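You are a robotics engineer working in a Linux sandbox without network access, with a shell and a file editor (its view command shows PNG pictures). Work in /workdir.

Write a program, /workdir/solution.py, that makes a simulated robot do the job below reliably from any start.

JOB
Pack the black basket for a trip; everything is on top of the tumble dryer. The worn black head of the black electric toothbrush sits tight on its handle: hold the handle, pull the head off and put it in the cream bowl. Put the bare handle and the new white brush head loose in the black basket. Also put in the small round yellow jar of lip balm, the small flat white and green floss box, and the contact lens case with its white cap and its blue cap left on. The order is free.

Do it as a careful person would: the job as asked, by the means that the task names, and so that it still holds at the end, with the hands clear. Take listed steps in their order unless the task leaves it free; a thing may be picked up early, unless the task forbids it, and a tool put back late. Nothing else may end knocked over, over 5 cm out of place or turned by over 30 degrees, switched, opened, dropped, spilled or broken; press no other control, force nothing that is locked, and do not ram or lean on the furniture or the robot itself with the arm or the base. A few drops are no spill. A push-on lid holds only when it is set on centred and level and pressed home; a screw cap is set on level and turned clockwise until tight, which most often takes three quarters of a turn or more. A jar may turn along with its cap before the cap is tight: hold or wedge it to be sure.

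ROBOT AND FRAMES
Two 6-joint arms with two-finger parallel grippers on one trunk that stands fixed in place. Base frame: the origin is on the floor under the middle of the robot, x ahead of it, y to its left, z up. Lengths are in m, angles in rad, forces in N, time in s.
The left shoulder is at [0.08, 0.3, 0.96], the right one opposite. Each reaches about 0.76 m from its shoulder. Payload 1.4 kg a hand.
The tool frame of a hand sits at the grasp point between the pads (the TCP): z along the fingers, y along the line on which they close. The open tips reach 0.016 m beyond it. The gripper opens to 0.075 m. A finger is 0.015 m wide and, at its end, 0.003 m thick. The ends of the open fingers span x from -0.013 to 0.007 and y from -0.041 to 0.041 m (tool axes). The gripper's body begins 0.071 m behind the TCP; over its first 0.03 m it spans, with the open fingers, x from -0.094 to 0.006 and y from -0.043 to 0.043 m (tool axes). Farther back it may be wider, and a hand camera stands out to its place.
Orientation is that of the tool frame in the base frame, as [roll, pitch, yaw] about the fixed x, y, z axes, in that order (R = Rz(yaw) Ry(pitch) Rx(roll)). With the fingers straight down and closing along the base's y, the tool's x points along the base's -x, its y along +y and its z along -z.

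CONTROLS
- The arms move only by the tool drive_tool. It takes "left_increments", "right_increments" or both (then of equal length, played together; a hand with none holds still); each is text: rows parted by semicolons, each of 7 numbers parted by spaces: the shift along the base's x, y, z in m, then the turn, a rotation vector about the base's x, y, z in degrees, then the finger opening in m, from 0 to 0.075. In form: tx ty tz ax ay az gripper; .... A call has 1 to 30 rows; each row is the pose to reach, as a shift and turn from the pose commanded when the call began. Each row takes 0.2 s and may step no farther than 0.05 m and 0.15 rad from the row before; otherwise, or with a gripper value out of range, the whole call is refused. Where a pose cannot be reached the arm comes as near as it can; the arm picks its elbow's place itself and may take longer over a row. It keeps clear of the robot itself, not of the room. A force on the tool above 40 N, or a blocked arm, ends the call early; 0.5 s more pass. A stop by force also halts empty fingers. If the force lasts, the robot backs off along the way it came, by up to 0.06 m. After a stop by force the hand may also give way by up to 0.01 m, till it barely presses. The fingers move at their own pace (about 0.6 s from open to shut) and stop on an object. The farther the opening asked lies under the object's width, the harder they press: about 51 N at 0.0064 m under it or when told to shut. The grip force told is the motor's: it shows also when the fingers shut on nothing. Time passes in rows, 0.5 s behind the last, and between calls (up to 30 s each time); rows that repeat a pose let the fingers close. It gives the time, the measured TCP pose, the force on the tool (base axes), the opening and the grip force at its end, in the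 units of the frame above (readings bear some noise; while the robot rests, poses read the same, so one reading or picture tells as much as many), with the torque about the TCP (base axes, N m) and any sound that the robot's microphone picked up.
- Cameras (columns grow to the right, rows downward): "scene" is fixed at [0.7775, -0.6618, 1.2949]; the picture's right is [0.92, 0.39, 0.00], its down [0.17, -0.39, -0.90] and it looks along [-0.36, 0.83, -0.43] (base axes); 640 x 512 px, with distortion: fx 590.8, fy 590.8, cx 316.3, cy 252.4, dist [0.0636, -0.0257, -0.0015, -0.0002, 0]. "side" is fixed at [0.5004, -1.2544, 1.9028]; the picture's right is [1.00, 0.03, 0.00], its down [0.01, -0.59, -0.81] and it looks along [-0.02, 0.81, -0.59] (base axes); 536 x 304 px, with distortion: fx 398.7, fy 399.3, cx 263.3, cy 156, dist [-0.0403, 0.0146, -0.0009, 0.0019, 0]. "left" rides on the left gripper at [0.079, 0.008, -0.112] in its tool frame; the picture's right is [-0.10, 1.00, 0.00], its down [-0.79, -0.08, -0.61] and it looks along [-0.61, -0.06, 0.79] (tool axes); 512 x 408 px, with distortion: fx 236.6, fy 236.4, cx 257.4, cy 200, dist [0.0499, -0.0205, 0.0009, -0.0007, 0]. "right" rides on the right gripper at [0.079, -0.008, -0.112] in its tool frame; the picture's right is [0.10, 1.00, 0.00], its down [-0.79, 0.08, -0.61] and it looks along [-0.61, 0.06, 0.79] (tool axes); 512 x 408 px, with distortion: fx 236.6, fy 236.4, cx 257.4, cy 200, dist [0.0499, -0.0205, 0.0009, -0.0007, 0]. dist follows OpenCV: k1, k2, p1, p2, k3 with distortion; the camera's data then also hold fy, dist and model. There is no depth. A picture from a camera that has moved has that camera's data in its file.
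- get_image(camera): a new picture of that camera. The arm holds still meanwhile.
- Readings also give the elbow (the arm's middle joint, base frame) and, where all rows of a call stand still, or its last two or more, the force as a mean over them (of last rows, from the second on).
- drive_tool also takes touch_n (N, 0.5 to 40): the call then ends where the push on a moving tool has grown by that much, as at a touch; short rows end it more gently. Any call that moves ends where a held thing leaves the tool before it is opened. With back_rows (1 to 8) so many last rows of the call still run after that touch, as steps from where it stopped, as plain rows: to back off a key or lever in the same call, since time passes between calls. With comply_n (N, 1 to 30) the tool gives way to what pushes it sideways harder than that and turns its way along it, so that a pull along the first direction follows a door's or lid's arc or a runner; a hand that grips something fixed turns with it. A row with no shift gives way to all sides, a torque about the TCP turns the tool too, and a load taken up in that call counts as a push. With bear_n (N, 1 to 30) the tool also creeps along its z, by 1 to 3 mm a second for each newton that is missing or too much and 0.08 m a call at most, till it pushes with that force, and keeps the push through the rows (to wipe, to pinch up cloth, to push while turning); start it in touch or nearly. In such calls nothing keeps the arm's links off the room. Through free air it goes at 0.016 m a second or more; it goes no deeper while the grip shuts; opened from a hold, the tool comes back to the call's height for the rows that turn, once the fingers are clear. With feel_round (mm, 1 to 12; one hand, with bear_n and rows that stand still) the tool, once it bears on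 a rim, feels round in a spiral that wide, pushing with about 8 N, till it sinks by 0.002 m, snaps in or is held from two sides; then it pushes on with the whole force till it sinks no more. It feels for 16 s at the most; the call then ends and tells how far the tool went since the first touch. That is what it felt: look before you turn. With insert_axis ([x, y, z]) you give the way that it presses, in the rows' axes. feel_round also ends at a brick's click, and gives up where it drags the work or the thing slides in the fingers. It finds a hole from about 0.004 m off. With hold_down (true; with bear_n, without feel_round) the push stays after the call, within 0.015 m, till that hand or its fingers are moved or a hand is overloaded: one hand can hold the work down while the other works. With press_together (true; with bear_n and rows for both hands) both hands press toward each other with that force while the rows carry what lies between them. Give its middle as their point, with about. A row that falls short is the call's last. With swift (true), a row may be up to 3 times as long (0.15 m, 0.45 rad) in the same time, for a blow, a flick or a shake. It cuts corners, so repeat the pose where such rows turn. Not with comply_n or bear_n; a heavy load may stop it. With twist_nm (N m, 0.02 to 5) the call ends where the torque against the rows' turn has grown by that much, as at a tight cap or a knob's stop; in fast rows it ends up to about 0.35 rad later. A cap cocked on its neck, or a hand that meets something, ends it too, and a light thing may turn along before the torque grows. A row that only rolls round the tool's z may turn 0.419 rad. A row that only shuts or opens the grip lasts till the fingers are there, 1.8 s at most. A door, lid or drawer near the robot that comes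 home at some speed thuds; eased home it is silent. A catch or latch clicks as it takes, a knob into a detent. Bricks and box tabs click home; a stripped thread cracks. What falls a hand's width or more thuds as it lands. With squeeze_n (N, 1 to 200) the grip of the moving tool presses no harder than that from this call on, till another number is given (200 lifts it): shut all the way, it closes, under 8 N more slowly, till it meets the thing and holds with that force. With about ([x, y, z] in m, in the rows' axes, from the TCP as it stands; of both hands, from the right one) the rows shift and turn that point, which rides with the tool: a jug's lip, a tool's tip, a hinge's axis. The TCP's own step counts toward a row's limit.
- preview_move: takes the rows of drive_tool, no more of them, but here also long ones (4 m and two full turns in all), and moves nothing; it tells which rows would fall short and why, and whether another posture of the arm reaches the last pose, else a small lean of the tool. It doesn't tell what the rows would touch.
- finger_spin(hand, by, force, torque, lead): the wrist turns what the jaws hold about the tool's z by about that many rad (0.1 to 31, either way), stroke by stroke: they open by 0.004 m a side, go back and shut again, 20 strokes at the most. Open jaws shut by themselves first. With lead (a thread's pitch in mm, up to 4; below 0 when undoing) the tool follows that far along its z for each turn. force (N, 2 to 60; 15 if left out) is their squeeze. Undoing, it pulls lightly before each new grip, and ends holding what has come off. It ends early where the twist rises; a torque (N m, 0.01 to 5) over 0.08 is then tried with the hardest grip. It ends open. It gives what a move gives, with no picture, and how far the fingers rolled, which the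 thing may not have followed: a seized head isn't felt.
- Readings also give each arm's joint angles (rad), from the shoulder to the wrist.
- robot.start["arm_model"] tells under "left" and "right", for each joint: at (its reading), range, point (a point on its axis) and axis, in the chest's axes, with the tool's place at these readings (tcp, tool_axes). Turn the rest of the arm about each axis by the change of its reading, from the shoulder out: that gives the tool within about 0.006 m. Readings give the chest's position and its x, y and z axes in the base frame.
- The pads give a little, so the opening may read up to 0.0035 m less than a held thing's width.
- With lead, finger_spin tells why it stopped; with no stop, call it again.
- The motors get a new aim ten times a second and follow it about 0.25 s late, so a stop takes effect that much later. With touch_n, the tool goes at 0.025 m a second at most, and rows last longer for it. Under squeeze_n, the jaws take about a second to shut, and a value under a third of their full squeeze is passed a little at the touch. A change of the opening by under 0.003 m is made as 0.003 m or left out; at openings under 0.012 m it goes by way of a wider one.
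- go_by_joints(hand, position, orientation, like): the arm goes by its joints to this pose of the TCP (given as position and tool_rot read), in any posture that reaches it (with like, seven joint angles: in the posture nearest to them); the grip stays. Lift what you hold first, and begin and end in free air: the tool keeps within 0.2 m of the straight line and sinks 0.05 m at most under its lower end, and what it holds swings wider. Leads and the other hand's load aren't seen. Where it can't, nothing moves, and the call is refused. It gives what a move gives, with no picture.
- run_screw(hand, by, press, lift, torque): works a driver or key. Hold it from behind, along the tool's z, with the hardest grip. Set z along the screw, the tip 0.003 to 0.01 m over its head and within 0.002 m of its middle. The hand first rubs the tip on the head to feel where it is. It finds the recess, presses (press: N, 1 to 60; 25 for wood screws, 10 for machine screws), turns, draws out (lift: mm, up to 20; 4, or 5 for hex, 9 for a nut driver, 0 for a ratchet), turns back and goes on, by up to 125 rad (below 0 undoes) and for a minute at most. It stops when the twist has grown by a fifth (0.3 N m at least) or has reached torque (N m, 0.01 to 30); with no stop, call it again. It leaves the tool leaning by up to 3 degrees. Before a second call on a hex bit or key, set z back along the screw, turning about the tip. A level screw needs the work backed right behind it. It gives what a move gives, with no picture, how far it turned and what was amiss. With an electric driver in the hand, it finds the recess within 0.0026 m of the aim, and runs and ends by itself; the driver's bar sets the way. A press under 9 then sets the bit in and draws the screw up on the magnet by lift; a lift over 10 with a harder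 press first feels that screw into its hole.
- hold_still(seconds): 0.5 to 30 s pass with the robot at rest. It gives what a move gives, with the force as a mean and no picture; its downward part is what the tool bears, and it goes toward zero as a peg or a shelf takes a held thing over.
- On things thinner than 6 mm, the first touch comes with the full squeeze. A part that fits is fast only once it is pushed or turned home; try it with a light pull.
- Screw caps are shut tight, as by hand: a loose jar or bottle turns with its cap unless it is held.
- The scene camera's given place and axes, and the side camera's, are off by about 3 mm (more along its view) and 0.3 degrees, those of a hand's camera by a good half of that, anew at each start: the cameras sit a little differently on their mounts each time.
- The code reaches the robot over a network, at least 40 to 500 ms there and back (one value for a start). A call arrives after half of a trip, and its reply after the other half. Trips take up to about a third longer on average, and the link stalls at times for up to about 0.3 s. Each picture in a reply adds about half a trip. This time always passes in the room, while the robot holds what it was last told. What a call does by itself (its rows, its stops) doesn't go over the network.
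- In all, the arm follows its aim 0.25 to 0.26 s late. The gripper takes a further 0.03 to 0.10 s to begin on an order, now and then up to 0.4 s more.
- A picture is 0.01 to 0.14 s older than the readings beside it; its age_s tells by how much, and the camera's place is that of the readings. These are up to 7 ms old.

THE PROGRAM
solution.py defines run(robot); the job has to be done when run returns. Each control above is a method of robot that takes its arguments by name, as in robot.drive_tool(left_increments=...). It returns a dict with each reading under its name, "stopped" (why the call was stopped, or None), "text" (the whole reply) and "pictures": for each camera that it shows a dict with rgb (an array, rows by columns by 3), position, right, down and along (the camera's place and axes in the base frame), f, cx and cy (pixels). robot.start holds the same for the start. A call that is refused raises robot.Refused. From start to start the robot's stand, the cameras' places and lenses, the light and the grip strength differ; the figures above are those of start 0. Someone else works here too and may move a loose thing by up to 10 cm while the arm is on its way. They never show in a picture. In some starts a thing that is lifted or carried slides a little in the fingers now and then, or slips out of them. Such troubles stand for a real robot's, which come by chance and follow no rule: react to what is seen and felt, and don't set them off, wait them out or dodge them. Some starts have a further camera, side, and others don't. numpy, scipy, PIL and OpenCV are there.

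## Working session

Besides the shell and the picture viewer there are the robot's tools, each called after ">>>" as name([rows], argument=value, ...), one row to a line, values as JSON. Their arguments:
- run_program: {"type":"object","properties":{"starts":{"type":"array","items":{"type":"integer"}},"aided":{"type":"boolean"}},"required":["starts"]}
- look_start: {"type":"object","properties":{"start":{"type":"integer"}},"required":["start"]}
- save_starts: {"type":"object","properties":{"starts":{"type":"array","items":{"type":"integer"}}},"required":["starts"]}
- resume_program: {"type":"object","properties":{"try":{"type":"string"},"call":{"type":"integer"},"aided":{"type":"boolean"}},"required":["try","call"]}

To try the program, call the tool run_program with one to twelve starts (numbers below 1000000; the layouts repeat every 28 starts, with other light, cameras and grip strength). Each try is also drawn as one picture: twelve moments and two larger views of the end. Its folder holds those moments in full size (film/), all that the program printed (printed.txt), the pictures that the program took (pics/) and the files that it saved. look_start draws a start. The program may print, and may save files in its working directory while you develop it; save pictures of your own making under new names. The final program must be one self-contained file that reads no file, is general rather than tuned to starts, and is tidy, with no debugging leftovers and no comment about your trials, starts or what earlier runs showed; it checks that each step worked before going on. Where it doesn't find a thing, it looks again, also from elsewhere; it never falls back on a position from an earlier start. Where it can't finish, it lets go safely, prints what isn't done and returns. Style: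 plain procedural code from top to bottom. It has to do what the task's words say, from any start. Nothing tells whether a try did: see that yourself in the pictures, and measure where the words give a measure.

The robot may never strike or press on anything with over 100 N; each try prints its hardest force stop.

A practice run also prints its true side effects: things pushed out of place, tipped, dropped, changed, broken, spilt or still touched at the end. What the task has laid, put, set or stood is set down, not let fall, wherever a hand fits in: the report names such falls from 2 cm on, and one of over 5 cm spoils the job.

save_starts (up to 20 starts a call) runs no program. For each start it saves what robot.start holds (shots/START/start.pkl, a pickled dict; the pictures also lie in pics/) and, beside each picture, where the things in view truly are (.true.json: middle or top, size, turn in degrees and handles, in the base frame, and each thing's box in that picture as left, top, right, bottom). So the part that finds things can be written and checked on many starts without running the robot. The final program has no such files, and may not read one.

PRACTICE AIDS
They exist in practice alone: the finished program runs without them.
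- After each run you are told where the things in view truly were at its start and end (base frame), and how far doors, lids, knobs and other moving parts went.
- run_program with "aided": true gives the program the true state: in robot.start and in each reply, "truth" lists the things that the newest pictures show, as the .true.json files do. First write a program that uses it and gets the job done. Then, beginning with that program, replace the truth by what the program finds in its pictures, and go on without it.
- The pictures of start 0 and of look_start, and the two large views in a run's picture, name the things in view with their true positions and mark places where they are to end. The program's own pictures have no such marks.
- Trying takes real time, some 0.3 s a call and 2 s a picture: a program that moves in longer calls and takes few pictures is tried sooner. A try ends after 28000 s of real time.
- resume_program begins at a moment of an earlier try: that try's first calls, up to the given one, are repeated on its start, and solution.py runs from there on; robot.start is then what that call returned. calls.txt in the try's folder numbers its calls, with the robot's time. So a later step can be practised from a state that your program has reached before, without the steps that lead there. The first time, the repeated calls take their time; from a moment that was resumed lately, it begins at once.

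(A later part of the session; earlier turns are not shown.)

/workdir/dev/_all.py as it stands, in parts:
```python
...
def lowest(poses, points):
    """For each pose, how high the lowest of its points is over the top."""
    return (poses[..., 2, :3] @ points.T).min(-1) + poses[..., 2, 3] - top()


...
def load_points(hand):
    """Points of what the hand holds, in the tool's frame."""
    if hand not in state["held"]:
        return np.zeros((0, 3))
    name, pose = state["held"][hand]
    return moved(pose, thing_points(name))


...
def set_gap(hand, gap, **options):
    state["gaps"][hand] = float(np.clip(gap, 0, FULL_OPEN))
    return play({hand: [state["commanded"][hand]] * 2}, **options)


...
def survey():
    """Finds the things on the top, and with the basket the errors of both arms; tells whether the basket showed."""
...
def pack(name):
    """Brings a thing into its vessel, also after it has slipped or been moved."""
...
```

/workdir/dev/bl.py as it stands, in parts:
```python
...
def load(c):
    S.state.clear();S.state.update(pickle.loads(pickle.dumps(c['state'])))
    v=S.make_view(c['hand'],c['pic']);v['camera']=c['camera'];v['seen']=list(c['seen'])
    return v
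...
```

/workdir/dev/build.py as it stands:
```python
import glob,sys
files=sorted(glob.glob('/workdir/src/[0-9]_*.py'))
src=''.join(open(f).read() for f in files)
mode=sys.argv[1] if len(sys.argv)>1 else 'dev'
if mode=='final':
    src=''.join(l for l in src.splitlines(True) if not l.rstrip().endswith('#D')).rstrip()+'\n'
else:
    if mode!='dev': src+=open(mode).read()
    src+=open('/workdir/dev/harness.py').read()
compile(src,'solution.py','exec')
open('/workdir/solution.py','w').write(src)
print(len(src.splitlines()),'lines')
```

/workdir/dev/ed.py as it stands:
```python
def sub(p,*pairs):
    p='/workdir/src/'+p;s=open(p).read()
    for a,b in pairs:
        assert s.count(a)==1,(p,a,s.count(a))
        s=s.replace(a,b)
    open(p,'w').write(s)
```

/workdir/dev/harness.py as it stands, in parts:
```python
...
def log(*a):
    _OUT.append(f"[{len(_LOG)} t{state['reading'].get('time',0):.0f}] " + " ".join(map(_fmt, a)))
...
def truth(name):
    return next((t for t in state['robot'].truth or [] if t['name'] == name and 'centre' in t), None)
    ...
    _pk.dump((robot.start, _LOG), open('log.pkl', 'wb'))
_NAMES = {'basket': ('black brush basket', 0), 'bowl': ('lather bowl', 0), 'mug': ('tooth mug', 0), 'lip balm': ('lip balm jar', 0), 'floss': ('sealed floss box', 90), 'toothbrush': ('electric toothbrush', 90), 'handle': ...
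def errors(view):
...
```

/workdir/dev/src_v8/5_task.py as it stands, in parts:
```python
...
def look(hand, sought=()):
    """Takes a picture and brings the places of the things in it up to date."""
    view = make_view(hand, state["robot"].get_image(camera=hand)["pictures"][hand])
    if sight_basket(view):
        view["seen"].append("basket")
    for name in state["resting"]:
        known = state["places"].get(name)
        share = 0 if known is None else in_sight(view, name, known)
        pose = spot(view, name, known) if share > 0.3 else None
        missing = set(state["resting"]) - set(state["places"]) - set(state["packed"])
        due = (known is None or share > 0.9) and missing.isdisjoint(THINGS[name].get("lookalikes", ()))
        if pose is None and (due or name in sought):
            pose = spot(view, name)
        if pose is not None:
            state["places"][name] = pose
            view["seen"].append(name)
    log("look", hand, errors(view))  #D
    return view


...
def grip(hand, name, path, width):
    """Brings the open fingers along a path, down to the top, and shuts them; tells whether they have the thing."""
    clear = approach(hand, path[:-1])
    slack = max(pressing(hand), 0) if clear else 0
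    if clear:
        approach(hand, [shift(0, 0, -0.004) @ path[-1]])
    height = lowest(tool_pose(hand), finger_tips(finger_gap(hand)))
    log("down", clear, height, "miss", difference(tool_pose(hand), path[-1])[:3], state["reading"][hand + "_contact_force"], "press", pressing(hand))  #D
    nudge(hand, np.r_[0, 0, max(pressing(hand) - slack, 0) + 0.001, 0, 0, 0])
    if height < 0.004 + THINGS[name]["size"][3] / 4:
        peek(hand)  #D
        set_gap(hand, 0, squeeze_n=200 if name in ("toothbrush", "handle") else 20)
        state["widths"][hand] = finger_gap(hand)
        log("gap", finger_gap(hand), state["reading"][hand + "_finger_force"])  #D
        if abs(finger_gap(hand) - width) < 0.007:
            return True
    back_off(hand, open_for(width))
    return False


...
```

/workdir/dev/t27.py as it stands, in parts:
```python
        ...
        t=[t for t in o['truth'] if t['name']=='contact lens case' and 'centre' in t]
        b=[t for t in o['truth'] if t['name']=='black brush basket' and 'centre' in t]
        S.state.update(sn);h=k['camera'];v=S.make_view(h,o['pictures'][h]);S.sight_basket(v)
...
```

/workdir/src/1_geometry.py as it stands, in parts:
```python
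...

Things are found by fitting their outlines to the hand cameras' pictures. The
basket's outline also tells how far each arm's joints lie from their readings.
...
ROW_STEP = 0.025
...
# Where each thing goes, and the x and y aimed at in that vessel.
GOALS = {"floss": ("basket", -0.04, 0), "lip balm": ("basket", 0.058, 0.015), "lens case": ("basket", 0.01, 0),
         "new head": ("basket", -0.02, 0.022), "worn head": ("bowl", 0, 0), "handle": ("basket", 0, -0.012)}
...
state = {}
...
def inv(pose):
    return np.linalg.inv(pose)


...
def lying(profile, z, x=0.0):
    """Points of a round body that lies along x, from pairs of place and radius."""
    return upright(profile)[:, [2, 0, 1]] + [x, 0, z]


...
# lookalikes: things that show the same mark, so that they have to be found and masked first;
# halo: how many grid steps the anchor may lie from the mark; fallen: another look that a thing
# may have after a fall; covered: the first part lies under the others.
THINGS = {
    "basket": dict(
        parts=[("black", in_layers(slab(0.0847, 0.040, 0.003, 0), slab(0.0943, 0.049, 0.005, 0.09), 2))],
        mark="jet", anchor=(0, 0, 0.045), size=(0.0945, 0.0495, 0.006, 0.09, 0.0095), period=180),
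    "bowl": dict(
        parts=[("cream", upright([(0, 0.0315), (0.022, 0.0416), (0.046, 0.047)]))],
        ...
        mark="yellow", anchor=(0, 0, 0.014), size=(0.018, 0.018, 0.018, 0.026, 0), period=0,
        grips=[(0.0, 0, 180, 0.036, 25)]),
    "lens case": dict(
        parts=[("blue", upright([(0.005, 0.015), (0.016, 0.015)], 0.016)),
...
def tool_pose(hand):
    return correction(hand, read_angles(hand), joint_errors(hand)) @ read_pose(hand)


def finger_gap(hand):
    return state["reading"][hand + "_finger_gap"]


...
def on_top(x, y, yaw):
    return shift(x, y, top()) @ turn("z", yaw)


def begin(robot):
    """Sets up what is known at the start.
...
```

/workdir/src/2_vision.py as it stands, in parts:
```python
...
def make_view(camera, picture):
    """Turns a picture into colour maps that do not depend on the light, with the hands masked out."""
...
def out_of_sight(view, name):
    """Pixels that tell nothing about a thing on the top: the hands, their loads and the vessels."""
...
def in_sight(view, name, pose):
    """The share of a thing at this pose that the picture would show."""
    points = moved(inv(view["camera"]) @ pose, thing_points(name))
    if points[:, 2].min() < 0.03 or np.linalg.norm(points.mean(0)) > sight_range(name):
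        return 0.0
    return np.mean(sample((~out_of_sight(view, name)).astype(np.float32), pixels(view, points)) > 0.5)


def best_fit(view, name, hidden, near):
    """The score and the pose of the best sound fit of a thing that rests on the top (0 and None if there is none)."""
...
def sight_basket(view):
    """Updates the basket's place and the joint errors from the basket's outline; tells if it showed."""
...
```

```bash
cd /workdir/dev && grep -A14 "DROP lip" ../runs/026_start5/log.txt | cut -c1-150 | head -40; python - <<'E'
from ed import sub
sub('1_geometry.py',
('''        grips=[(0.0, 0, 180, 0.036, 25)]),
''','''        grips=[(0.0, 0, 180, 0.036, 25)], narrowest=0.026, fallen=["lying jar"]),
    "lying jar": dict(
        parts=[("yellow", lying([(-0.0125, 0.0175), (0.0125, 0.0175)], 0.018))],
        mark="yellow", anchor=(0, 0, 0.018), size=(0.013, 0.018, 0.002, 0.036, 0), period=180),
'''),
('''# halo: how many grid steps the anchor may lie from the mark; fallen: another look that a thing
# may have after a fall; covered: the first part lies under the others.
''','''# halo: how many grid steps the anchor may lie from the mark; fallen: other ways in which it may
# lie after a fall, and narrowest: its least width then; covered: its first part is under the others.
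'''))
sub('5_task.py',
('''        if abs(finger_gap(hand) - width) < 0.007:
''','''        if THINGS[name].get("narrowest", width) - 0.007 < finger_gap(hand) < width + 0.007:
'''))
E
cat > t31.py <<'E'
from data import *
np.set_printoptions(suppress=True,linewidth=170,precision=2)
name,key='lip balm','lip balm jar'
for f in sorted(glob.glob('/workdir/runs/026*/log.pkl')):
    st,L=pickle.load(open(f,'rb'));S.begin(types.SimpleNamespace(start=st))
    looks={int(l.split()[0][1:]) for l in open(f.replace('.pkl','.txt')) if '] look' in l}
    for i,(n,k,o,sn) in enumerate(L):
        if i+1 not in looks or n!='get_image' or name not in sn['lost'] or i>135: continue
        t=[t for t in o['truth'] if t['name']==key and 'centre' in t];b=[t for t in o['truth'] if t['name']=='black brush basket' and 'centre' in t]
        if not t or not b or name not in sn['resting']: continue
        S.state.update(sn);h=k['camera'];v=S.make_view(h,o['pictures'][h]);S.sight_basket(v)
        G=S.state['places']['basket']@S.inv(S.on_top(*b[0]['centre'][:2],np.radians(b[0]['yaw'])))
        P=G@S.on_top(*t[0]['centre'][:2],np.radians(t[0]['yaw']))
        if S.in_sight(v,name,P)<.6: continue
        hid=S.out_of_sight(v,name)
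        r=[S.best_fit(v,m,hid,None) for m in(name,'lying jar')]
        print(f.split('/')[-2][-1],i+1,t[0]['tilt'],'d%.2f'%np.linalg.norm(v['camera'][:3,3]-P[:3,3]),*['%.2f %s'%(s,None if E is None else ((E-P)[:2,3]*1e3).round()) for s,E in r],sep=' | ')
E
python t31.py
```

```text
[77 t133] DROP lip balm <0.543,-0.088,0.981|75,34,-3>
[78 t133] HEARD heard: thud
[80 t140] LOST lip balm <0.543,-0.086,0.990|75,35,-4>
[80 t140] travel right 12 margin 0.0100 top 0.9941
[82 t143] look right  |baske 4,-4,-1 |lens  3,-4,-1 |new h 1,-2,-13 |lip b 6,-5
[82 t143] pick lip balm -0.0261 -inf
[82 t143] grasp lip balm right <0.578,-0.077,0.871|87,38,-12>
[82 t143] travel right 14 margin 0.0100 top 0.9918
[84 t147] look right  |baske 4,-4,-1 |bowl 13,6 |lens  3,-6,-1
[84 t147] travel right 14 margin 0.0100 top 0.9931
[86 t151] look right  |baske 4,-5,-1 |mug 7,-8 |bowl 11,-2 |lens  3,-5,-0 |new h 5,-4,-13 |lip b 6,-6
[86 t151] pick lip balm -0.0317 -inf
[86 t151] grasp lip balm right <0.580,-0.076,0.868|65,40,6>
[86 t151] travel right 10 margin 0.0100 top 0.9865
[88 t155] look right  |baske 5,-4,-1 |mug 4,-10 |lens  3,-6,-1
--
[95 t166] DROP lip balm <0.579,-0.077,0.909|65,40,6>
[98 t173] LOST lip balm <0.579,-0.076,0.912|65,40,5>
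[98 t173] travel right 12 margin 0.0004 top 0.9927
[100 t176] look right  |baske 4,-4,-1 |mug 5,-9 |bowl 10,-4 |lens  3,-5,-1 |new h 7,-5,-13 |lip b 6,-6
[100 t176] pick lip balm -0.0219 -inf
[100 t176] grasp lip balm right <0.585,-0.081,0.865|70,40,2>
[100 t176] travel right 11 margin 0.0100 top 0.9895
[102 t180] look right  |baske 4,-4,-1 |mug 2,-9 |bowl 10,-3 |lens  3,-6,-1 |lip b 5,3
[105 t184] down True 0.0008 miss [-0.0029,0.0006,-0.0005] [-6.9, -3.4, 1.8] press 0.0088
[107 t185] peek right  |baske 4,-4,-1 |bowl 10,-3
[108 t189] gap 0.0370 16.1
[108 t189] PICKED lip balm right ([0.584, -0.073, 0.868], 90)
[108 t189] plan lip balm right [0.045,0.0112,0.01] [48.,34.,-9.,16.] 0.0267
[108 t189] travel right 16 margin 0.0030 top 0.9877
[110 t194] look right  |baske 4,-4,-1 ||held lip b 5,4,-2 y57 t21/109 foot0.942
0 | 83 | 90 | d0.33 | 1.00 [5. 2.] | 1.00 [0. 1.]
0 | 85 | 90 | d0.21 | 0.00 None | 1.00 [ 0. -1.]
0 | 87 | 90 | d0.29 | 0.92 [4. 2.] | 1.00 [-0.  0.]
0 | 89 | 90 | d0.21 | 0.00 None | 1.00 [-0. -1.]
1 | 81 | 90 | d0.33 | 1.00 [5. 4.] | 1.00 [0. 1.]
1 | 83 | 90 | d0.20 | 0.00 None | 0.98 [-0. -2.]
1 | 85 | 90 | d0.29 | 0.92 [5. 2.] | 1.00 [0. 0.]
1 | 87 | 90 | d0.20 | 0.00 None | 0.98 [-0. -3.]
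1 | 99 | 180 | d0.36 | 1.00 [-1. -1.] | 1.00 [-7. -5.]
2 | 83 | 0 | d0.34 | 1.00 [ 0. -1.] | 0.97 [-5. -3.]
2 | 85 | 0 | d0.21 | 1.00 [ 0. -2.] | 0.69 [-8. -9.]
2 | 97 | 0 | d0.32 | 0.00 None | 0.57 [-3. -9.]
2 | 109 | 0 | d0.38 | 0.88 [ 2. -0.] | 0.87 [-6. -7.]
3 | 81 | 0 | d0.35 | 1.00 [ 0. -1.] | 0.97 [-5. -3.]
3 | 83 | 0 | d0.21 | 1.00 [-0. -3.] | 0.70 [-10.  -8.]
3 | 95 | 0 | d0.30 | 1.00 [ 1. -0.] | 0.90 [-5. -4.]
3 | 97 | 0 | d0.20 | 1.00 [1. 1.] | 0.74 [-10.   1.]
4 | 81 | 0 | d0.35 | 1.00 [1. 1.] | 0.97 [-4. -2.]
4 | 83 | 0 | d0.21 | 1.00 [-1. -3.] | 0.73 [-10.  -8.]
4 | 95 | 0 | d0.33 | 1.00 [ 1. -0.] | 0.97 [-5. -4.]
4 | 97 | 0 | d0.38 | 0.88 [5. 0.] | 0.83 [-9. -2.]
4 | 134 | 0 | d0.33 | 0.87 [-0.  0.] | 0.83 [-7.  6.]
5 | 82 | 90 | d0.32 | 0.94 [3. 0.] | 1.00 [-1. -2.]
5 | 84 | 90 | d0.21 | 0.00 None | 0.95 [-1. -1.]
5 | 86 | 90 | d0.29 | 0.95 [4. 0.] | 1.00 [-0. -1.]
5 | 88 | 90 | d0.20 | 0.00 None | 0.95 [-1. -1.]
5 | 100 | 90 | d0.29 | 0.95 [4. 0.] | 1.00 [-0. -1.]
5 | 102 | 90 | d0.20 | 0.67 [ 2. 10.] | 0.98 [-1. -1.]
```

```bash
cd /workdir/dev && cat > drops4.py <<'E'


_follow = follow
_drops = {}
def follow(hand, path, step=ROW_STEP, **options):
    if hand in state["held"]:
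        name = state["held"][hand][0]
        rng = np.random.default_rng(int(state["reading"]["time"] * 1000))
        path = np.array(path)
        high = np.nonzero(lowest(path, load_points(hand)) > rng.uniform(0.07, 0.1))[0]
        t = truth(_NAMES[name][0])
        fallen = t and t['tilt'] > 45 and (name == 'lens case' or t['tilt'] < 135)
        if _drops.get(name, 0) < 3 and not fallen and len(high) and lowest(tool_pose(hand), load_points(hand)) < 0.03:
            _drops[name] = _drops.get(name, 0) + 1
            k = min(high[0] + rng.integers(0, 2), len(path) - 1)
            _follow(hand, path[:k + 1], step)
            log("DROP", name, tool_pose(hand))
            set_gap(hand, finger_gap(hand) + 0.012)
            set_gap(hand, 0)
            return False
    return _follow(hand, path, step, **options)
def do_job():
    survey()
    for name in ("lens case", "lip balm"):
        pack(name)
_pick = pick
def pick(name):
    hand = _pick(name)
    t = truth(_NAMES[name][0])
    log("PICKED", name, hand, t and (t['centre'], t['tilt']))
    return hand
E
python build.py drops4.py
```

```text
1762 lines
```

>>> run_program(starts=[0,1,2,3,4,5], aided=true)

```text
start 0: the program ran to its end; ended at 197 s after 109 calls; force stops 0; side effects: none; picture: runs/029_start0/film.png
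truly, at the start (base frame, m): electric toothbrush middle [0.556, 0.12, 0.866], turned -90.0 degrees; black brush basket top [0.53, -0.02, 0.853], turned 0.0 degrees; lip balm jar middle [0.59, -0.13, 0.863], turned -90.0 degrees; sealed floss box middle [0.52, 0.22, 0.858], turned -90.0 degrees; contact lens case middle [0.5, -0.14, 0.856], turned 0.0 degrees; new brush head middle [0.569, -0.231, 0.856], turned 0.0 degrees; tumble dryer start button middle [0.354, -0.235, 0.76], slid to -0.0 (shut 0.0, open 0.002); tumble dryer water tank middle [0.428, 0.208, 0.768], slid to 0.0 (shut 0.0, open 0.2); washing machine start button middle [0.374, 0.395, 0.76], slid to -0.0 (shut 0.0, open 0.002); white lens case cap middle [0.484, -0.14, 0.86], turned 0.0 degrees; worn brush head middle [0.439, 0.12, 0.865], turned -90.0 degrees; blue lens case cap middle [0.516, -0.14, 0.86], turned 0.0 degrees; tumble dryer power button middle [0.354, -0.13, 0.76], slid to -0.0 (shut 0.0, open 0.002); washing machine power button middle [0.374, 0.5, 0.76], slid to -0.0 (shut 0.0, open 0.002); lather bowl middle [0.65, 0.22, 0.873], turned -90.0 degrees; tumble dryer program dial middle [0.346, 0.025, 0.776], turned to 0.0 degrees (shut 0.0, open 315.0)
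truly, at the end (base frame, m): electric toothbrush middle [0.556, 0.12, 0.866], turned -90.0 degrees; black brush basket top [0.53, -0.02, 0.853], turned 0.0 degrees; lip balm jar middle [0.669, -0.057, 0.863], turned -93.0 degrees; sealed floss box middle [0.52, 0.22, 0.858], turned -90.0 degrees; new brush head middle [0.569, -0.231, 0.856], turned 0.0 degrees; tumble dryer start button middle [0.354, -0.235, 0.76], slid to -0.0 (shut 0.0, open 0.002); worn brush head middle [0.439, 0.12, 0.865], turned -90.0 degrees; tumble dryer power button middle [0.354, -0.13, 0.76], slid to -0.0 (shut 0.0, open 0.002); blue hand towel middle [0.631, 0.485, 0.858], its own corners [[0.478, 0.384, 0.855], [0.778, 0.384, 0.854], [0.779, 0.392, 0.863], [0.481, 0.393, 0.864]], 58% lying open; lather bowl middle [0.65, 0.22, 0.873], turned -90.0 degrees; black brush basket middle [0.53, -0.02, 0.895], turned 0.0 degrees; tumble dryer program dial middle [0.346, 0.025, 0.776], turned to 0.0 degrees (shut 0.0, open 315.0); blue lens case cap middle [0.543, 0.0, 0.864], turned 88.0 degrees
truly, parts that move: tumble dryer start button slides from 0 (shut) to 2 (open) mm: -0 at the start, -0 to -0 on the way, -0 at the end; tumble dryer water tank slides from 0 (shut) to 200 (open) mm: 0 at the start, 0 to 0 on the way, 0 at the end; washing machine start button slides from 0 (shut) to 2 (open) mm: -0 at the start, -0 to -0 on the way, -0 at the end; tumble dryer power button slides from 0 (shut) to 2 (open) mm: -0 at the start, -0 to -0 on the way, -0 at the end; washing machine power button slides from 0 (shut) to 2 (open) mm: -0 at the start, -0 to -0 on the way, -0 at the end; tumble dryer program dial turns from 0 (shut) to 315 (open) degrees: 0 at the start, 0 to 0 on the way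, 0 at the end
Not done: the floss is not known to be in the basket.
Not done: the lip balm is not known to be in the basket.
Not done: the new head is not known to be in the basket.
Not done: the worn head is not known to be in the bowl.
Not done: the handle is not known to be in the basket.

start 1: the program ran to its end; ended at 298 s after 162 calls; force stops 0; side effects: lens case/cap was dropped, not set down; picture: runs/029_start1/film.png
truly, at the start (base frame, m): electric toothbrush middle [0.506, 0.22, 0.866], turned -90.0 degrees; black brush basket top [0.48, 0.08, 0.853], turned 0.0 degrees; lip balm jar middle [0.54, -0.03, 0.863], turned -90.0 degrees; sealed floss box middle [0.47, 0.32, 0.858], turned -90.0 degrees; new brush head middle [0.519, -0.131, 0.856], turned 0.0 degrees; worn brush head middle [0.389, 0.22, 0.865], turned -90.0 degrees; tumble dryer water tank middle [0.378, 0.308, 0.768], slid to 0.0 (shut 0.0, open 0.2); lather bowl middle [0.6, 0.32, 0.873], turned -90.0 degrees; tumble dryer program dial middle [0.296, 0.125, 0.776], turned to 0.0 degrees (shut 0.0, open 315.0); black brush basket middle [0.48, 0.08, 0.895], turned 0.0 degrees; white lens case cap middle [0.434, -0.04, 0.86], turned 0.0 degrees; blue lens case cap middle [0.466, -0.04, 0.86], turned 0.0 degrees; blue hand towel middle [0.581, 0.585, 0.858], its own corners [[0.428, 0.484, 0.855], [0.728, 0.484, 0.854], [0.729, 0.492, 0.863], [0.431, 0.493, 0.864]], 58% lying open; tooth mug middle [0.7, -0.1, 0.898], turned -90.0 degrees; plug middle [0.844, -0.31, 0.873], turned -90.0 degrees
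truly, at the end (base frame, m): electric toothbrush middle [0.506, 0.22, 0.866], turned -90.0 degrees; black brush basket top [0.481, 0.083, 0.853], turned 0.0 degrees; lip balm jar middle [0.677, -0.04, 0.863], turned -90.0 degrees; sealed floss box middle [0.47, 0.32, 0.858], turned -90.0 degrees; new brush head middle [0.519, -0.131, 0.856], turned 0.0 degrees; worn brush head middle [0.389, 0.22, 0.865], turned -90.0 degrees; tumble dryer water tank middle [0.378, 0.308, 0.768], slid to 0.0 (shut 0.0, open 0.2); lather bowl middle [0.6, 0.32, 0.873], turned -90.0 degrees; tumble dryer start button middle [0.304, -0.135, 0.76], slid to -0.0 (shut 0.0, open 0.002); tumble dryer program dial middle [0.296, 0.125, 0.776], turned to 0.0 degrees (shut 0.0, open 315.0); blue lens case cap middle [0.487, 0.1, 0.864], turned 110.0 degrees; black brush basket middle [0.481, 0.083, 0.895], turned 0.0 degrees; blue hand towel middle [0.581, 0.585, 0.858], its own corners [[0.428, 0.484, 0.855], [0.728, 0.484, 0.854], [0.729, 0.492, 0.863], [0.431, 0.493, 0.864]], 58% lying open; white lens case cap middle [0.498, 0.07, 0.864], turned 110.0 degrees
truly, parts that move: tumble dryer water tank slides from 0 (shut) to 200 (open) mm: 0 at the start, 0 to 0 on the way, 0 at the end; tumble dryer program dial turns from 0 (shut) to 315 (open) degrees: 0 at the start, 0 to 0 on the way, 0 at the end; tumble dryer power button slides from 0 (shut) to 2 (open) mm: -0 at the start, -0 to -0 on the way, -0 at the end; tumble dryer start button slides from 0 (shut) to 2 (open) mm: -0 at the start, -0 to -0 on the way, -0 at the end; washing machine start button slides from 0 (shut) to 2 (open) mm: -0 at the start, -0 to -0 on the way, -0 at the end; washing machine power button slides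 from 0 (shut) to 2 (open) mm: -0 at the start, -0 to -0 on the way, -0 at the end
Not done: the floss is not known to be in the basket.
Not done: the lip balm is not known to be in the basket.
Not done: the new head is not known to be in the basket.
Not done: the worn head is not known to be in the bowl.
Not done: the handle is not known to be in the basket.

start 2: the program ran to its end; ended at 279 s after 154 calls; force stops 0; side effects: lens case/cap2 was dropped, not set down; picture: runs/029_start2/film.png
truly, at the start (base frame, m): electric toothbrush middle [0.506, 0.17, 0.866], turned -90.0 degrees; black brush basket top [0.48, 0.03, 0.853], turned 0.0 degrees; lip balm jar middle [0.54, -0.08, 0.863], turned -90.0 degrees; sealed floss box middle [0.47, 0.27, 0.858], turned -90.0 degrees; contact lens case middle [0.45, -0.09, 0.856], turned 0.0 degrees; new brush head middle [0.519, -0.181, 0.856], turned 0.0 degrees; tumble dryer water tank middle [0.378, 0.258, 0.768], slid to 0.0 (shut 0.0, open 0.2); worn brush head middle [0.389, 0.17, 0.865], turned -90.0 degrees; tumble dryer start button middle [0.304, -0.185, 0.76], slid to -0.0 (shut 0.0, open 0.002); lather bowl middle [0.6, 0.27, 0.873], turned -90.0 degrees; washing machine start button middle [0.324, 0.445, 0.76], slid to -0.0 (shut 0.0, open 0.002); white lens case cap middle [0.434, -0.09, 0.86], turned 0.0 degrees; blue lens case cap middle [0.466, -0.09, 0.86], turned 0.0 degrees; tumble dryer program dial middle [0.296, 0.075, 0.776], turned to 0.0 degrees (shut 0.0, open 315.0); black brush basket middle [0.48, 0.03, 0.895], turned 0.0 degrees; blue hand towel middle [0.581, 0.535, 0.858], its own corners [[0.428, 0.434, 0.855], [0.728, 0.434, 0.854], [0.729, 0.442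, 0.863], [0.431, 0.443, 0.864]], 58% lying open
truly, at the end (base frame, m): electric toothbrush middle [0.506, 0.17, 0.866], turned -90.0 degrees; black brush basket top [0.494, 0.01, 0.853], turned -9.0 degrees; lip balm jar middle [0.602, 0.003, 0.863], turned -90.0 degrees; sealed floss box middle [0.47, 0.27, 0.858], turned -90.0 degrees; contact lens case middle [0.505, 0.008, 0.86], turned 78.0 degrees; new brush head middle [0.519, -0.181, 0.856], turned 0.0 degrees; worn brush head middle [0.389, 0.17, 0.865], turned -90.0 degrees; tumble dryer water tank middle [0.378, 0.258, 0.768], slid to 0.0 (shut 0.0, open 0.2); tumble dryer start button middle [0.304, -0.185, 0.76], slid to -0.0 (shut 0.0, open 0.002); lather bowl middle [0.6, 0.27, 0.873], turned -90.0 degrees; blue hand towel middle [0.581, 0.535, 0.858], its own corners [[0.428, 0.434, 0.855], [0.728, 0.434, 0.854], [0.729, 0.442, 0.863], [0.431, 0.443, 0.864]], 58% lying open; tumble dryer program dial middle [0.296, 0.075, 0.776], turned to 0.0 degrees (shut 0.0, open 315.0); tumble dryer power button middle [0.304, -0.08, 0.76], slid to -0.0 (shut 0.0, open 0.002); black brush basket middle [0.494, 0.01, 0.895], turned -9.0 degrees; blue lens case cap middle [0.508, 0.024, 0.864], turned 78.0 degrees; white lens case cap middle [0.502, -0.008, 0.864], turned 78.0 degrees
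truly, parts that move: tumble dryer water tank slides from 0 (shut) to 200 (open) mm: 0 at the start, 0 to 0 on the way, 0 at the end; tumble dryer start button slides from 0 (shut) to 2 (open) mm: -0 at the start, -0 to -0 on the way, -0 at the end; washing machine start button slides from 0 (shut) to 2 (open) mm: -0 at the start, -0 to -0 on the way, -0 at the end; tumble dryer program dial turns from 0 (shut) to 315 (open) degrees: 0 at the start, 0 to 0 on the way, 0 at the end; washing machine program dial turns from 0 (shut) to 315 (open) degrees: 0 at the start, 0 to 0 on the way, 0 at the end; tumble dryer power button slides from 0 (shut) to 2 (open) mm: -0 at the start, -0 to -0 on the way, -0 at the end; washing machine power button slides from 0 (shut) to 2 (open) mm: -0 at the start, -0 to -0 on the way, -0 at the end
Not done: the floss is not known to be in the basket.
Not done: the lip balm is not known to be in the basket.
Not done: the new head is not known to be in the basket.
Not done: the worn head is not known to be in the bowl.
Not done: the handle is not known to be in the basket.

start 3: the program ran to its end; ended at 135 s after 82 calls; force stops 0; side effects: none; picture: runs/029_start3/film.png
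truly, at the start (base frame, m): electric toothbrush middle [0.556, 0.12, 0.866], turned -90.0 degrees; black brush basket top [0.53, -0.02, 0.853], turned 0.0 degrees; lip balm jar middle [0.59, -0.13, 0.863], turned -90.0 degrees; sealed floss box middle [0.52, 0.22, 0.858], turned -90.0 degrees; contact lens case middle [0.5, -0.14, 0.856], turned 0.0 degrees; new brush head middle [0.569, -0.231, 0.856], turned 0.0 degrees; tumble dryer start button middle [0.354, -0.235, 0.76], slid to -0.0 (shut 0.0, open 0.002); tumble dryer water tank middle [0.428, 0.208, 0.768], slid to 0.0 (shut 0.0, open 0.2); washing machine start button middle [0.374, 0.395, 0.76], slid to -0.0 (shut 0.0, open 0.002); white lens case cap middle [0.484, -0.14, 0.86], turned 0.0 degrees; worn brush head middle [0.439, 0.12, 0.865], turned -90.0 degrees; blue lens case cap middle [0.516, -0.14, 0.86], turned 0.0 degrees; tumble dryer power button middle [0.354, -0.13, 0.76], slid to -0.0 (shut 0.0, open 0.002); washing machine power button middle [0.374, 0.5, 0.76], slid to -0.0 (shut 0.0, open 0.002); lather bowl middle [0.65, 0.22, 0.873], turned -90.0 degrees; blue hand towel middle [0.631, 0.485, 0.858], its own corners [[0.478, 0.384, 0.855], [0.778, 0.384, 0.854], [0.779, 0.392, 0.863], [0.481, 0.393, 0.864]], 58% lying open
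truly, at the end (base frame, m): electric toothbrush middle [0.556, 0.12, 0.866], turned -90.0 degrees; black brush basket top [0.53, -0.02, 0.853], turned 0.0 degrees; lip balm jar middle [0.726, -0.075, 0.863], turned -58.0 degrees; sealed floss box middle [0.52, 0.22, 0.858], turned -90.0 degrees; new brush head middle [0.569, -0.231, 0.856], turned 0.0 degrees; tumble dryer start button middle [0.354, -0.235, 0.76], slid to -0.0 (shut 0.0, open 0.002); worn brush head middle [0.439, 0.12, 0.865], turned -90.0 degrees; tumble dryer water tank middle [0.428, 0.208, 0.768], slid to 0.0 (shut 0.0, open 0.2); tumble dryer power button middle [0.354, -0.13, 0.76], slid to -0.0 (shut 0.0, open 0.002); blue hand towel middle [0.631, 0.485, 0.858], its own corners [[0.478, 0.384, 0.855], [0.778, 0.384, 0.854], [0.779, 0.392, 0.863], [0.481, 0.393, 0.864]], 58% lying open; lather bowl middle [0.65, 0.22, 0.873], turned -90.0 degrees; tumble dryer program dial middle [0.346, 0.025, 0.776], turned to 0.0 degrees (shut 0.0, open 315.0); black brush basket middle [0.53, -0.02, 0.895], turned 0.0 degrees; white lens case cap middle [0.534, -0.033, 0.859], turned 89.0 degrees; blue lens case cap middle [0.535, -0.001, 0.859], turned 89.0 degrees
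truly, parts that move: tumble dryer start button slides from 0 (shut) to 2 (open) mm: -0 at the start, -0 to -0 on the way, -0 at the end; tumble dryer water tank slides from 0 (shut) to 200 (open) mm: 0 at the start, 0 to 0 on the way, 0 at the end; washing machine start button slides from 0 (shut) to 2 (open) mm: -0 at the start, -0 to -0 on the way, -0 at the end; tumble dryer power button slides from 0 (shut) to 2 (open) mm: -0 at the start, -0 to -0 on the way, -0 at the end; washing machine power button slides from 0 (shut) to 2 (open) mm: -0 at the start, -0 to -0 on the way, -0 at the end; tumble dryer program dial turns from 0 (shut) to 315 (open) degrees: 0 at the start, 0 to 0 on the way, 0 at the end
Not done: the floss is not known to be in the basket.
Not done: the lip balm is not known to be in the basket.
Not done: the new head is not known to be in the basket.
Not done: the worn head is not known to be in the bowl.
Not done: the handle is not known to be in the basket.

start 4: the program ran to its end; ended at 216 s after 118 calls; force stops 0; side effects: lens case/cap was dropped, not set down; picture: runs/029_start4/film.png
truly, at the start (base frame, m): electric toothbrush middle [0.506, 0.22, 0.866], turned -90.0 degrees; black brush basket top [0.48, 0.08, 0.853], turned 0.0 degrees; lip balm jar middle [0.54, -0.03, 0.863], turned -90.0 degrees; sealed floss box middle [0.47, 0.32, 0.858], turned -90.0 degrees; new brush head middle [0.519, -0.131, 0.856], turned 0.0 degrees; worn brush head middle [0.389, 0.22, 0.865], turned -90.0 degrees; tumble dryer water tank middle [0.378, 0.308, 0.768], slid to 0.0 (shut 0.0, open 0.2); lather bowl middle [0.6, 0.32, 0.873], turned -90.0 degrees; tumble dryer start button middle [0.304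, -0.135, 0.76], slid to -0.0 (shut 0.0, open 0.002); tumble dryer program dial middle [0.296, 0.125, 0.776], turned to 0.0 degrees (shut 0.0, open 315.0); black brush basket middle [0.48, 0.08, 0.895], turned 0.0 degrees; washing machine start button middle [0.324, 0.495, 0.76], slid to -0.0 (shut 0.0, open 0.002); white lens case cap middle [0.434, -0.04, 0.86], turned 0.0 degrees; blue lens case cap middle [0.466, -0.04, 0.86], turned 0.0 degrees; tumble dryer power button middle [0.304, -0.03, 0.76], slid to -0.0 (shut 0.0, open 0.002); washing machine power button middle [0.324, 0.6, 0.76], slid to -0.0 (shut 0.0, open 0.002)
truly, at the end (base frame, m): electric toothbrush middle [0.506, 0.22, 0.866], turned -90.0 degrees; lip balm jar middle [0.533, 0.104, 0.872], turned -92.0 degrees; sealed floss box middle [0.47, 0.32, 0.858], turned -90.0 degrees; new brush head middle [0.519, -0.131, 0.856], turned 0.0 degrees; worn brush head middle [0.389, 0.22, 0.865], turned -90.0 degrees; tumble dryer water tank middle [0.378, 0.308, 0.768], slid to 0.0 (shut 0.0, open 0.2); washing machine start button middle [0.324, 0.495, 0.76], slid to -0.0 (shut 0.0, open 0.002); lather bowl middle [0.6, 0.32, 0.873], turned -90.0 degrees; tumble dryer start button middle [0.304, -0.135, 0.76], slid to -0.0 (shut 0.0, open 0.002); tumble dryer program dial middle [0.296, 0.125, 0.776], turned to 0.0 degrees (shut 0.0, open 315.0); white lens case cap middle [0.488, 0.105, 0.859], turned -91.0 degrees; black brush basket middle [0.48, 0.081, 0.895], turned 1.0 degrees; washing machine power button middle [0.324, 0.6, 0.76], slid to -0.0 (shut 0.0, open 0.002); blue lens case cap middle [0.487, 0.073, 0.859], turned -91.0 degrees; blue hand towel middle [0.581, 0.585, 0.858], its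 own corners [[0.428, 0.484, 0.855], [0.728, 0.484, 0.854], [0.729, 0.492, 0.863], [0.431, 0.493, 0.864]], 58% lying open; tumble dryer power button middle [0.304, -0.03, 0.76], slid to -0.0 (shut 0.0, open 0.002)
truly, parts that move: tumble dryer water tank slides from 0 (shut) to 200 (open) mm: 0 at the start, 0 to 0 on the way, 0 at the end; tumble dryer start button slides from 0 (shut) to 2 (open) mm: -0 at the start, -0 to -0 on the way, -0 at the end; tumble dryer program dial turns from 0 (shut) to 315 (open) degrees: 0 at the start, 0 to 0 on the way, 0 at the end; washing machine start button slides from 0 (shut) to 2 (open) mm: -0 at the start, -0 to -0 on the way, -0 at the end; tumble dryer power button slides from 0 (shut) to 2 (open) mm: -0 at the start, -0 to -0 on the way, -0 at the end; washing machine power button slides from 0 (shut) to 2 (open) mm: -0 at the start, -0 to -0 on the way, -0 at the end
Not done: the floss is not known to be in the basket.
Not done: the new head is not known to be in the basket.
Not done: the worn head is not known to be in the bowl.
Not done: the handle is not known to be in the basket.

start 5: the program ran to its end; ended at 245 s after 128 calls; force stops 0; side effects: none; picture: runs/029_start5/film.png
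truly, at the start (base frame, m): electric toothbrush middle [0.506, 0.17, 0.866], turned -90.0 degrees; black brush basket top [0.48, 0.03, 0.853], turned 0.0 degrees; lip balm jar middle [0.54, -0.08, 0.863], turned -90.0 degrees; sealed floss box middle [0.47, 0.27, 0.858], turned -90.0 degrees; contact lens case middle [0.45, -0.09, 0.856], turned 0.0 degrees; new brush head middle [0.519, -0.181, 0.856], turned 0.0 degrees; tumble dryer water tank middle [0.378, 0.258, 0.768], slid to 0.0 (shut 0.0, open 0.2); worn brush head middle [0.389, 0.17, 0.865], turned -90.0 degrees; washing machine start button middle [0.324, 0.445, 0.76], slid to -0.0 (shut 0.0, open 0.002); lather bowl middle [0.6, 0.27, 0.873], turned -90.0 degrees; white lens case cap middle [0.434, -0.09, 0.86], turned 0.0 degrees; blue lens case cap middle [0.466, -0.09, 0.86], turned 0.0 degrees; tumble dryer program dial middle [0.296, 0.075, 0.776], turned to 0.0 degrees (shut 0.0, open 315.0); black brush basket middle [0.48, 0.03, 0.895], turned 0.0 degrees; blue hand towel middle [0.581, 0.535, 0.858], its own corners [[0.428, 0.434, 0.855], [0.728, 0.434, 0.854], [0.729, 0.442, 0.863], [0.431, 0.443, 0.864]], 58% lying open; tooth mug middle [0.7, -0.15, 0.898], turned -90.0 degrees
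truly, at the end (base frame, m): electric toothbrush middle [0.506, 0.17, 0.866], turned -90.0 degrees; black brush basket top [0.48, 0.03, 0.853], turned 0.0 degrees; lip balm jar middle [0.714, -0.007, 0.863], turned -91.0 degrees; sealed floss box middle [0.47, 0.27, 0.858], turned -90.0 degrees; new brush head middle [0.519, -0.181, 0.856], turned 0.0 degrees; worn brush head middle [0.389, 0.17, 0.865], turned -90.0 degrees; tumble dryer water tank middle [0.378, 0.258, 0.768], slid to 0.0 (shut 0.0, open 0.2); tumble dryer start button middle [0.304, -0.185, 0.76], slid to -0.0 (shut 0.0, open 0.002); lather bowl middle [0.6, 0.27, 0.873], turned -90.0 degrees; blue hand towel middle [0.581, 0.535, 0.858], its own corners [[0.428, 0.434, 0.855], [0.728, 0.434, 0.854], [0.729, 0.442, 0.863], [0.431, 0.443, 0.864]], 58% lying open; tumble dryer program dial middle [0.296, 0.075, 0.776], turned to 0.0 degrees (shut 0.0, open 315.0); tumble dryer power button middle [0.304, -0.08, 0.76], slid to -0.0 (shut 0.0, open 0.002); white lens case cap middle [0.492, 0.051, 0.864], turned -90.0 degrees; black brush basket middle [0.48, 0.03, 0.895], turned 0.0 degrees; blue lens case cap middle [0.492, 0.019, 0.864], turned -90.0 degrees; washing machine program dial middle [0.316, 0.705, 0.776], turned to 0.0 degrees (shut 0.0, open 315.0)
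truly, parts that move: tumble dryer water tank slides from 0 (shut) to 200 (open) mm: 0 at the start, 0 to 0 on the way, 0 at the end; washing machine start button slides from 0 (shut) to 2 (open) mm: -0 at the start, -0 to -0 on the way, -0 at the end; tumble dryer program dial turns from 0 (shut) to 315 (open) degrees: 0 at the start, 0 to 0 on the way, 0 at the end; washing machine program dial turns from 0 (shut) to 315 (open) degrees: 0 at the start, 0 to 0 on the way, 0 at the end; tumble dryer power button slides from 0 (shut) to 2 (open) mm: -0 at the start, -0 to -0 on the way, -0 at the end; tumble dryer start button slides from 0 (shut) to 2 (open) mm: -0 at the start, -0 to -0 on the way, -0 at the end
Not done: the floss is not known to be in the basket.
Not done: the lip balm is not known to be in the basket.
Not done: the new head is not known to be in the basket.
Not done: the worn head is not known to be in the bowl.
Not done: the handle is not known to be in the basket.
```

```bash
cd /workdir; ls; wc -l src/*.py; for s in 0 1 2 3 5; do echo "== $s"; tail -n 25 runs/029_start$s/log.txt | cut -c1-220; done
```

```text
dev
pics
runs
shots
solution.py
src
start0
  340 src/1_geometry.py
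  367 src/2_vision.py
  284 src/3_motion.py
  244 src/4_plans.py
  439 src/5_task.py
 1674 total
== 0
[88 t154] plan lip balm right [0.0498,0.0172,0.0142] [52.,40.,-11.,16.] 0.0152
[88 t154] travel right 16 margin 0.0030 top 0.9850
[89 t157] DROP lip balm <0.589,-0.139,0.954|70,40,-3>
[92 t163] LOST lip balm <0.588,-0.137,0.967|70,41,-4>
[92 t163] travel right 12 margin 0.0100 top 0.9928
[94 t167] look right  |baske -0,-4,-1 |bowl 6,-1 |new h -2,-2,-13 |lip b -0,-5
[94 t167] pick lip balm -0.0334 -inf
[94 t167] grasp lip balm right <0.641,-0.129,0.871|26,40,14>
[94 t167] travel right 10 margin 0.0100 top 0.9930
[96 t171] look right  |baske 1,-4,-1 |mug 4,-9 |lip b 0,-7
[99 t175] down True 0.0012 miss [0.0002,0.0012,-0.0013] [-10.6, -3.3, 0.0] press 0.0108
[101 t176] peek right  |baske 1,-4,-1 |bowl 6,-1
[102 t179] gap 0.0367 18.9
[102 t179] PICKED lip balm right ([0.653, -0.118, 0.864], 4)
[102 t179] plan lip balm right [0.0499,0.0115,0.0093] [51.,36.,-11.,17.] 0.0246
[102 t179] travel right 19 margin 0.0030 top 0.9960
[103 t183] DROP lip balm <0.644,-0.132,0.950|27,44,13>
[106 t189] LOST lip balm <0.645,-0.131,0.958|27,45,13>
[106 t189] travel right 11 margin 0.0021 top 0.9922
[108 t192] look right  |baske 1,-4,-1 |mug 4,-7 |bowl 5,-1 |new h 7,-3,-16 |lip b 1,-5
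[108 t192] pick lip balm -0.3458 -inf
[108 t192] PICKED lip balm None ([0.669, -0.057, 0.863], 0)
[108 t192] travel right 16 margin 0.0100 top 1.02
[109 t197] packed ['lens case']
cpu 21
== 1
[143 t260] travel right 11 margin 0.0100 top 0.9963
[145 t264] look right  |baske 4,-13,-2 |new h -2,-9,-14 |lip b 2,-15
[145 t264] pick lip balm -0.0380 -inf
[145 t264] grasp lip balm right <0.579,-0.030,0.872|55,40,8>
[145 t264] travel right 9 margin 0.0100 top 0.9906
[147 t267] look right  |baske 4,-13,-2 |lip b -1,-20
[147 t267] pick lip balm -0.0135 -inf
[147 t267] grasp lip balm right <0.619,-0.089,0.868|5,38,0>
[147 t267] travel right 11 margin 0.0047 top 0.9220
[149 t271] look right  |baske 4,-12,-1 |mug 6,-18 |lip b 0,-16
[152 t275] down True -0.0028 miss [0.0021,-0.0023,0.0028] [-7.4, -3.0, 0.6] press 0.0066
[154 t276] peek right  |baske 4,-12,-1 |bowl 16,-10
[155 t280] gap 0.0352 16.1
[155 t280] PICKED lip balm right ([0.624, -0.064, 0.863], 0)
[155 t280] plan lip balm right [0.0495,0.0087,0.011] [41.,34.,-13.,25.] 0.0103
[155 t280] travel right 21 margin 0.0020 top 0.9859
[156 t284] DROP lip balm <0.619,-0.083,0.956|5,40,1>
[159 t290] LOST lip balm <0.620,-0.083,0.961|5,41,1>
[159 t290] travel right 10 margin 0.0100 top 0.9958
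[161 t293] look right  |baske 5,-12,-2 |bowl 16,-8 |new h 6,-13,-15 |lip b 3,-19
[161 t293] pick lip balm -0.4057 -inf
[161 t293] PICKED lip balm None ([0.677, -0.04, 0.863], 0)
[161 t293] travel right 17 margin 0.0100 top 1.02
[162 t298] packed ['lens case']
cpu 29
== 2
[132 t239] travel left 11 margin 0.0100 top 1.041
[134 t242] look left  |baske 7,0,-0 |bowl 5,6 |floss 3,5,-0 |tooth 5,3,0
[134 t242] travel left 11 margin 0.0100 top 1.006
[136 t246] look left  |baske 7,0,-0 |bowl 9,4
[136 t246] travel left 12 margin 0.0100 top 1.02
[138 t249] look left  |baske 7,0,-0 |bowl 0,-1 |floss 0,-1,1 |tooth 4,0,-0
[138 t249] travel left 14 margin 0.0100 top 1.022
[139 t253] travel right 7 margin 0.0100 top 1.04
[141 t255] look right  |baske 8,1,-0
[141 t255] travel right 8 margin 0.0100 top 1.042
[143 t258] look right  |baske 8,1,-0 |mug 13,4 |new h 10,3,-12
[143 t258] travel right 10 margin 0.0100 top 1.01
[145 t261] look right  |baske 9,1,-0 |mug 19,0 |new h 10,2,-12
[145 t261] travel right 10 margin 0.0100 top 1.04
[147 t265] look right  |baske 8,1,-0 |mug |new h 11,2,-12
[147 t265] travel right 11 margin 0.0100 top 1.04
[149 t268] look right  |baske 9,1,-0 |new h 9,1,-11
[149 t268] travel right 11 margin 0.0100 top 1.004
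[151 t271] look right  |baske 9,2,-0 |mug 18,2 |new h 10,3,-12
[151 t271] travel right 12 margin 0.0100 top 1.02
[153 t275] look right  |baske 9,2,-0
[153 t275] PICKED lip balm None ([0.602, 0.003, 0.863], 0)
[153 t275] travel right 14 margin 0.0100 top 1.02
[154 t279] packed ['lens case']
cpu 25
== 3
[61 t94] plan lip balm right [0.0482,0.013,0.0091] [60.,31.,-19.,25.] 0.0206
[61 t94] travel right 16 margin 0.0006 top 0.9863
[62 t97] DROP lip balm <0.592,-0.138,0.940|66,39,-1>
[65 t104] LOST lip balm <0.591,-0.138,0.941|66,39,-1>
[65 t104] travel right 12 margin 0.0100 top 0.9957
[67 t107] look right  |baske 3,-3,-1 |bowl 7,-2 |new h 1,-2,-13 |lip b 1,-6
[67 t107] pick lip balm -0.0586 -inf
[67 t107] grasp lip balm right <0.661,-0.124,0.874|8,40,15>
[67 t107] travel right 10 margin 0.0000 top 0.9891
[69 t110] look right  |baske 3,-3,-1 |mug 7,-8 |lip b 1,-7
[72 t114] down True 0.0011 miss [-0.0002,0.0016,-0.0014] [-13.4, -3.0, 0.3] press 0.0106
[74 t115] peek right  |baske 3,-3,-1 |bowl 7,-2
[75 t118] gap 0.0365 17.3
[75 t118] PICKED lip balm right ([0.673, -0.12, 0.864], 178)
[75 t118] plan lip balm right [0.046,0.0179,0.0061] [53.,38.,-10.,25.] 0.0221
[75 t118] travel right 22 margin 0.0030 top 0.9967
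[76 t121] DROP lip balm <0.664,-0.126,0.965|9,45,16>
[79 t127] LOST lip balm <0.663,-0.127,0.965|9,45,16>
[79 t127] travel right 11 margin 0.0100 top 0.9939
[81 t130] look right  |baske 4,-2,-1 |mug 10,-7 |bowl 10,3 |lip b 4,-5
[81 t130] pick lip balm -0.5252 -inf
[81 t130] PICKED lip balm None ([0.726, -0.075, 0.863], 180)
[81 t130] travel right 17 margin 0.0100 top 1.02
[82 t135] packed ['lens case']
cpu 15
== 5
[107 t201] travel right 18 margin 0.0030 top 0.9983
[108 t204] DROP lip balm <0.597,-0.069,0.951|39,41,13>
[111 t211] LOST lip balm <0.597,-0.067,0.963|39,42,13>
[111 t211] travel right 10 margin 0.0026 top 0.9931
[113 t213] look right  |baske 4,-3,-1 |mug 5,-7 |bowl 12,4 |new h 8,-1,-20 |lip b 3,-6
[113 t213] pick lip balm -0.1011 -inf
[113 t213] grasp lip balm right <0.644,-0.042,0.872|3,40,15>
[113 t213] travel right 13 margin 0.0030 top 0.9912
[115 t218] look right  |baske 5,-3,-1 |mug 8,-13 |lip b 6,-8
[118 t222] down True 0.0020 miss [-0.001,-0.0003,-0.0021] [-14.5, -6.9, 0.2] press 0.0132
[120 t223] peek right  |baske 5,-3,-1 |bowl 12,4
[121 t226] gap 0.0388 17.7
[121 t226] PICKED lip balm right ([0.651, -0.034, 0.863], 0)
[121 t226] plan lip balm right [0.0431,0.0162,0.0087] [46.,36.,-5.,12.] 0.0142
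[121 t226] travel right 22 margin 0.0030 top 0.9918
[122 t230] DROP lip balm <0.650,-0.045,0.977|6,48,17>
[123 t230] HEARD heard: thud
[125 t236] LOST lip balm <0.650,-0.045,0.986|6,49,17>
[125 t236] travel right 11 margin 0.0100 top 0.9925
[127 t239] look right  |baske 5,-3,-1 |mug 7,-7 |bowl 12,6 |lip b 6,-5
[127 t239] pick lip balm -0.7274 -inf
[127 t239] PICKED lip balm None ([0.714, -0.007, 0.863], 0)
[127 t239] travel right 19 margin 0.0100 top 1.02
[128 t245] packed ['lens case']
cpu 22
```

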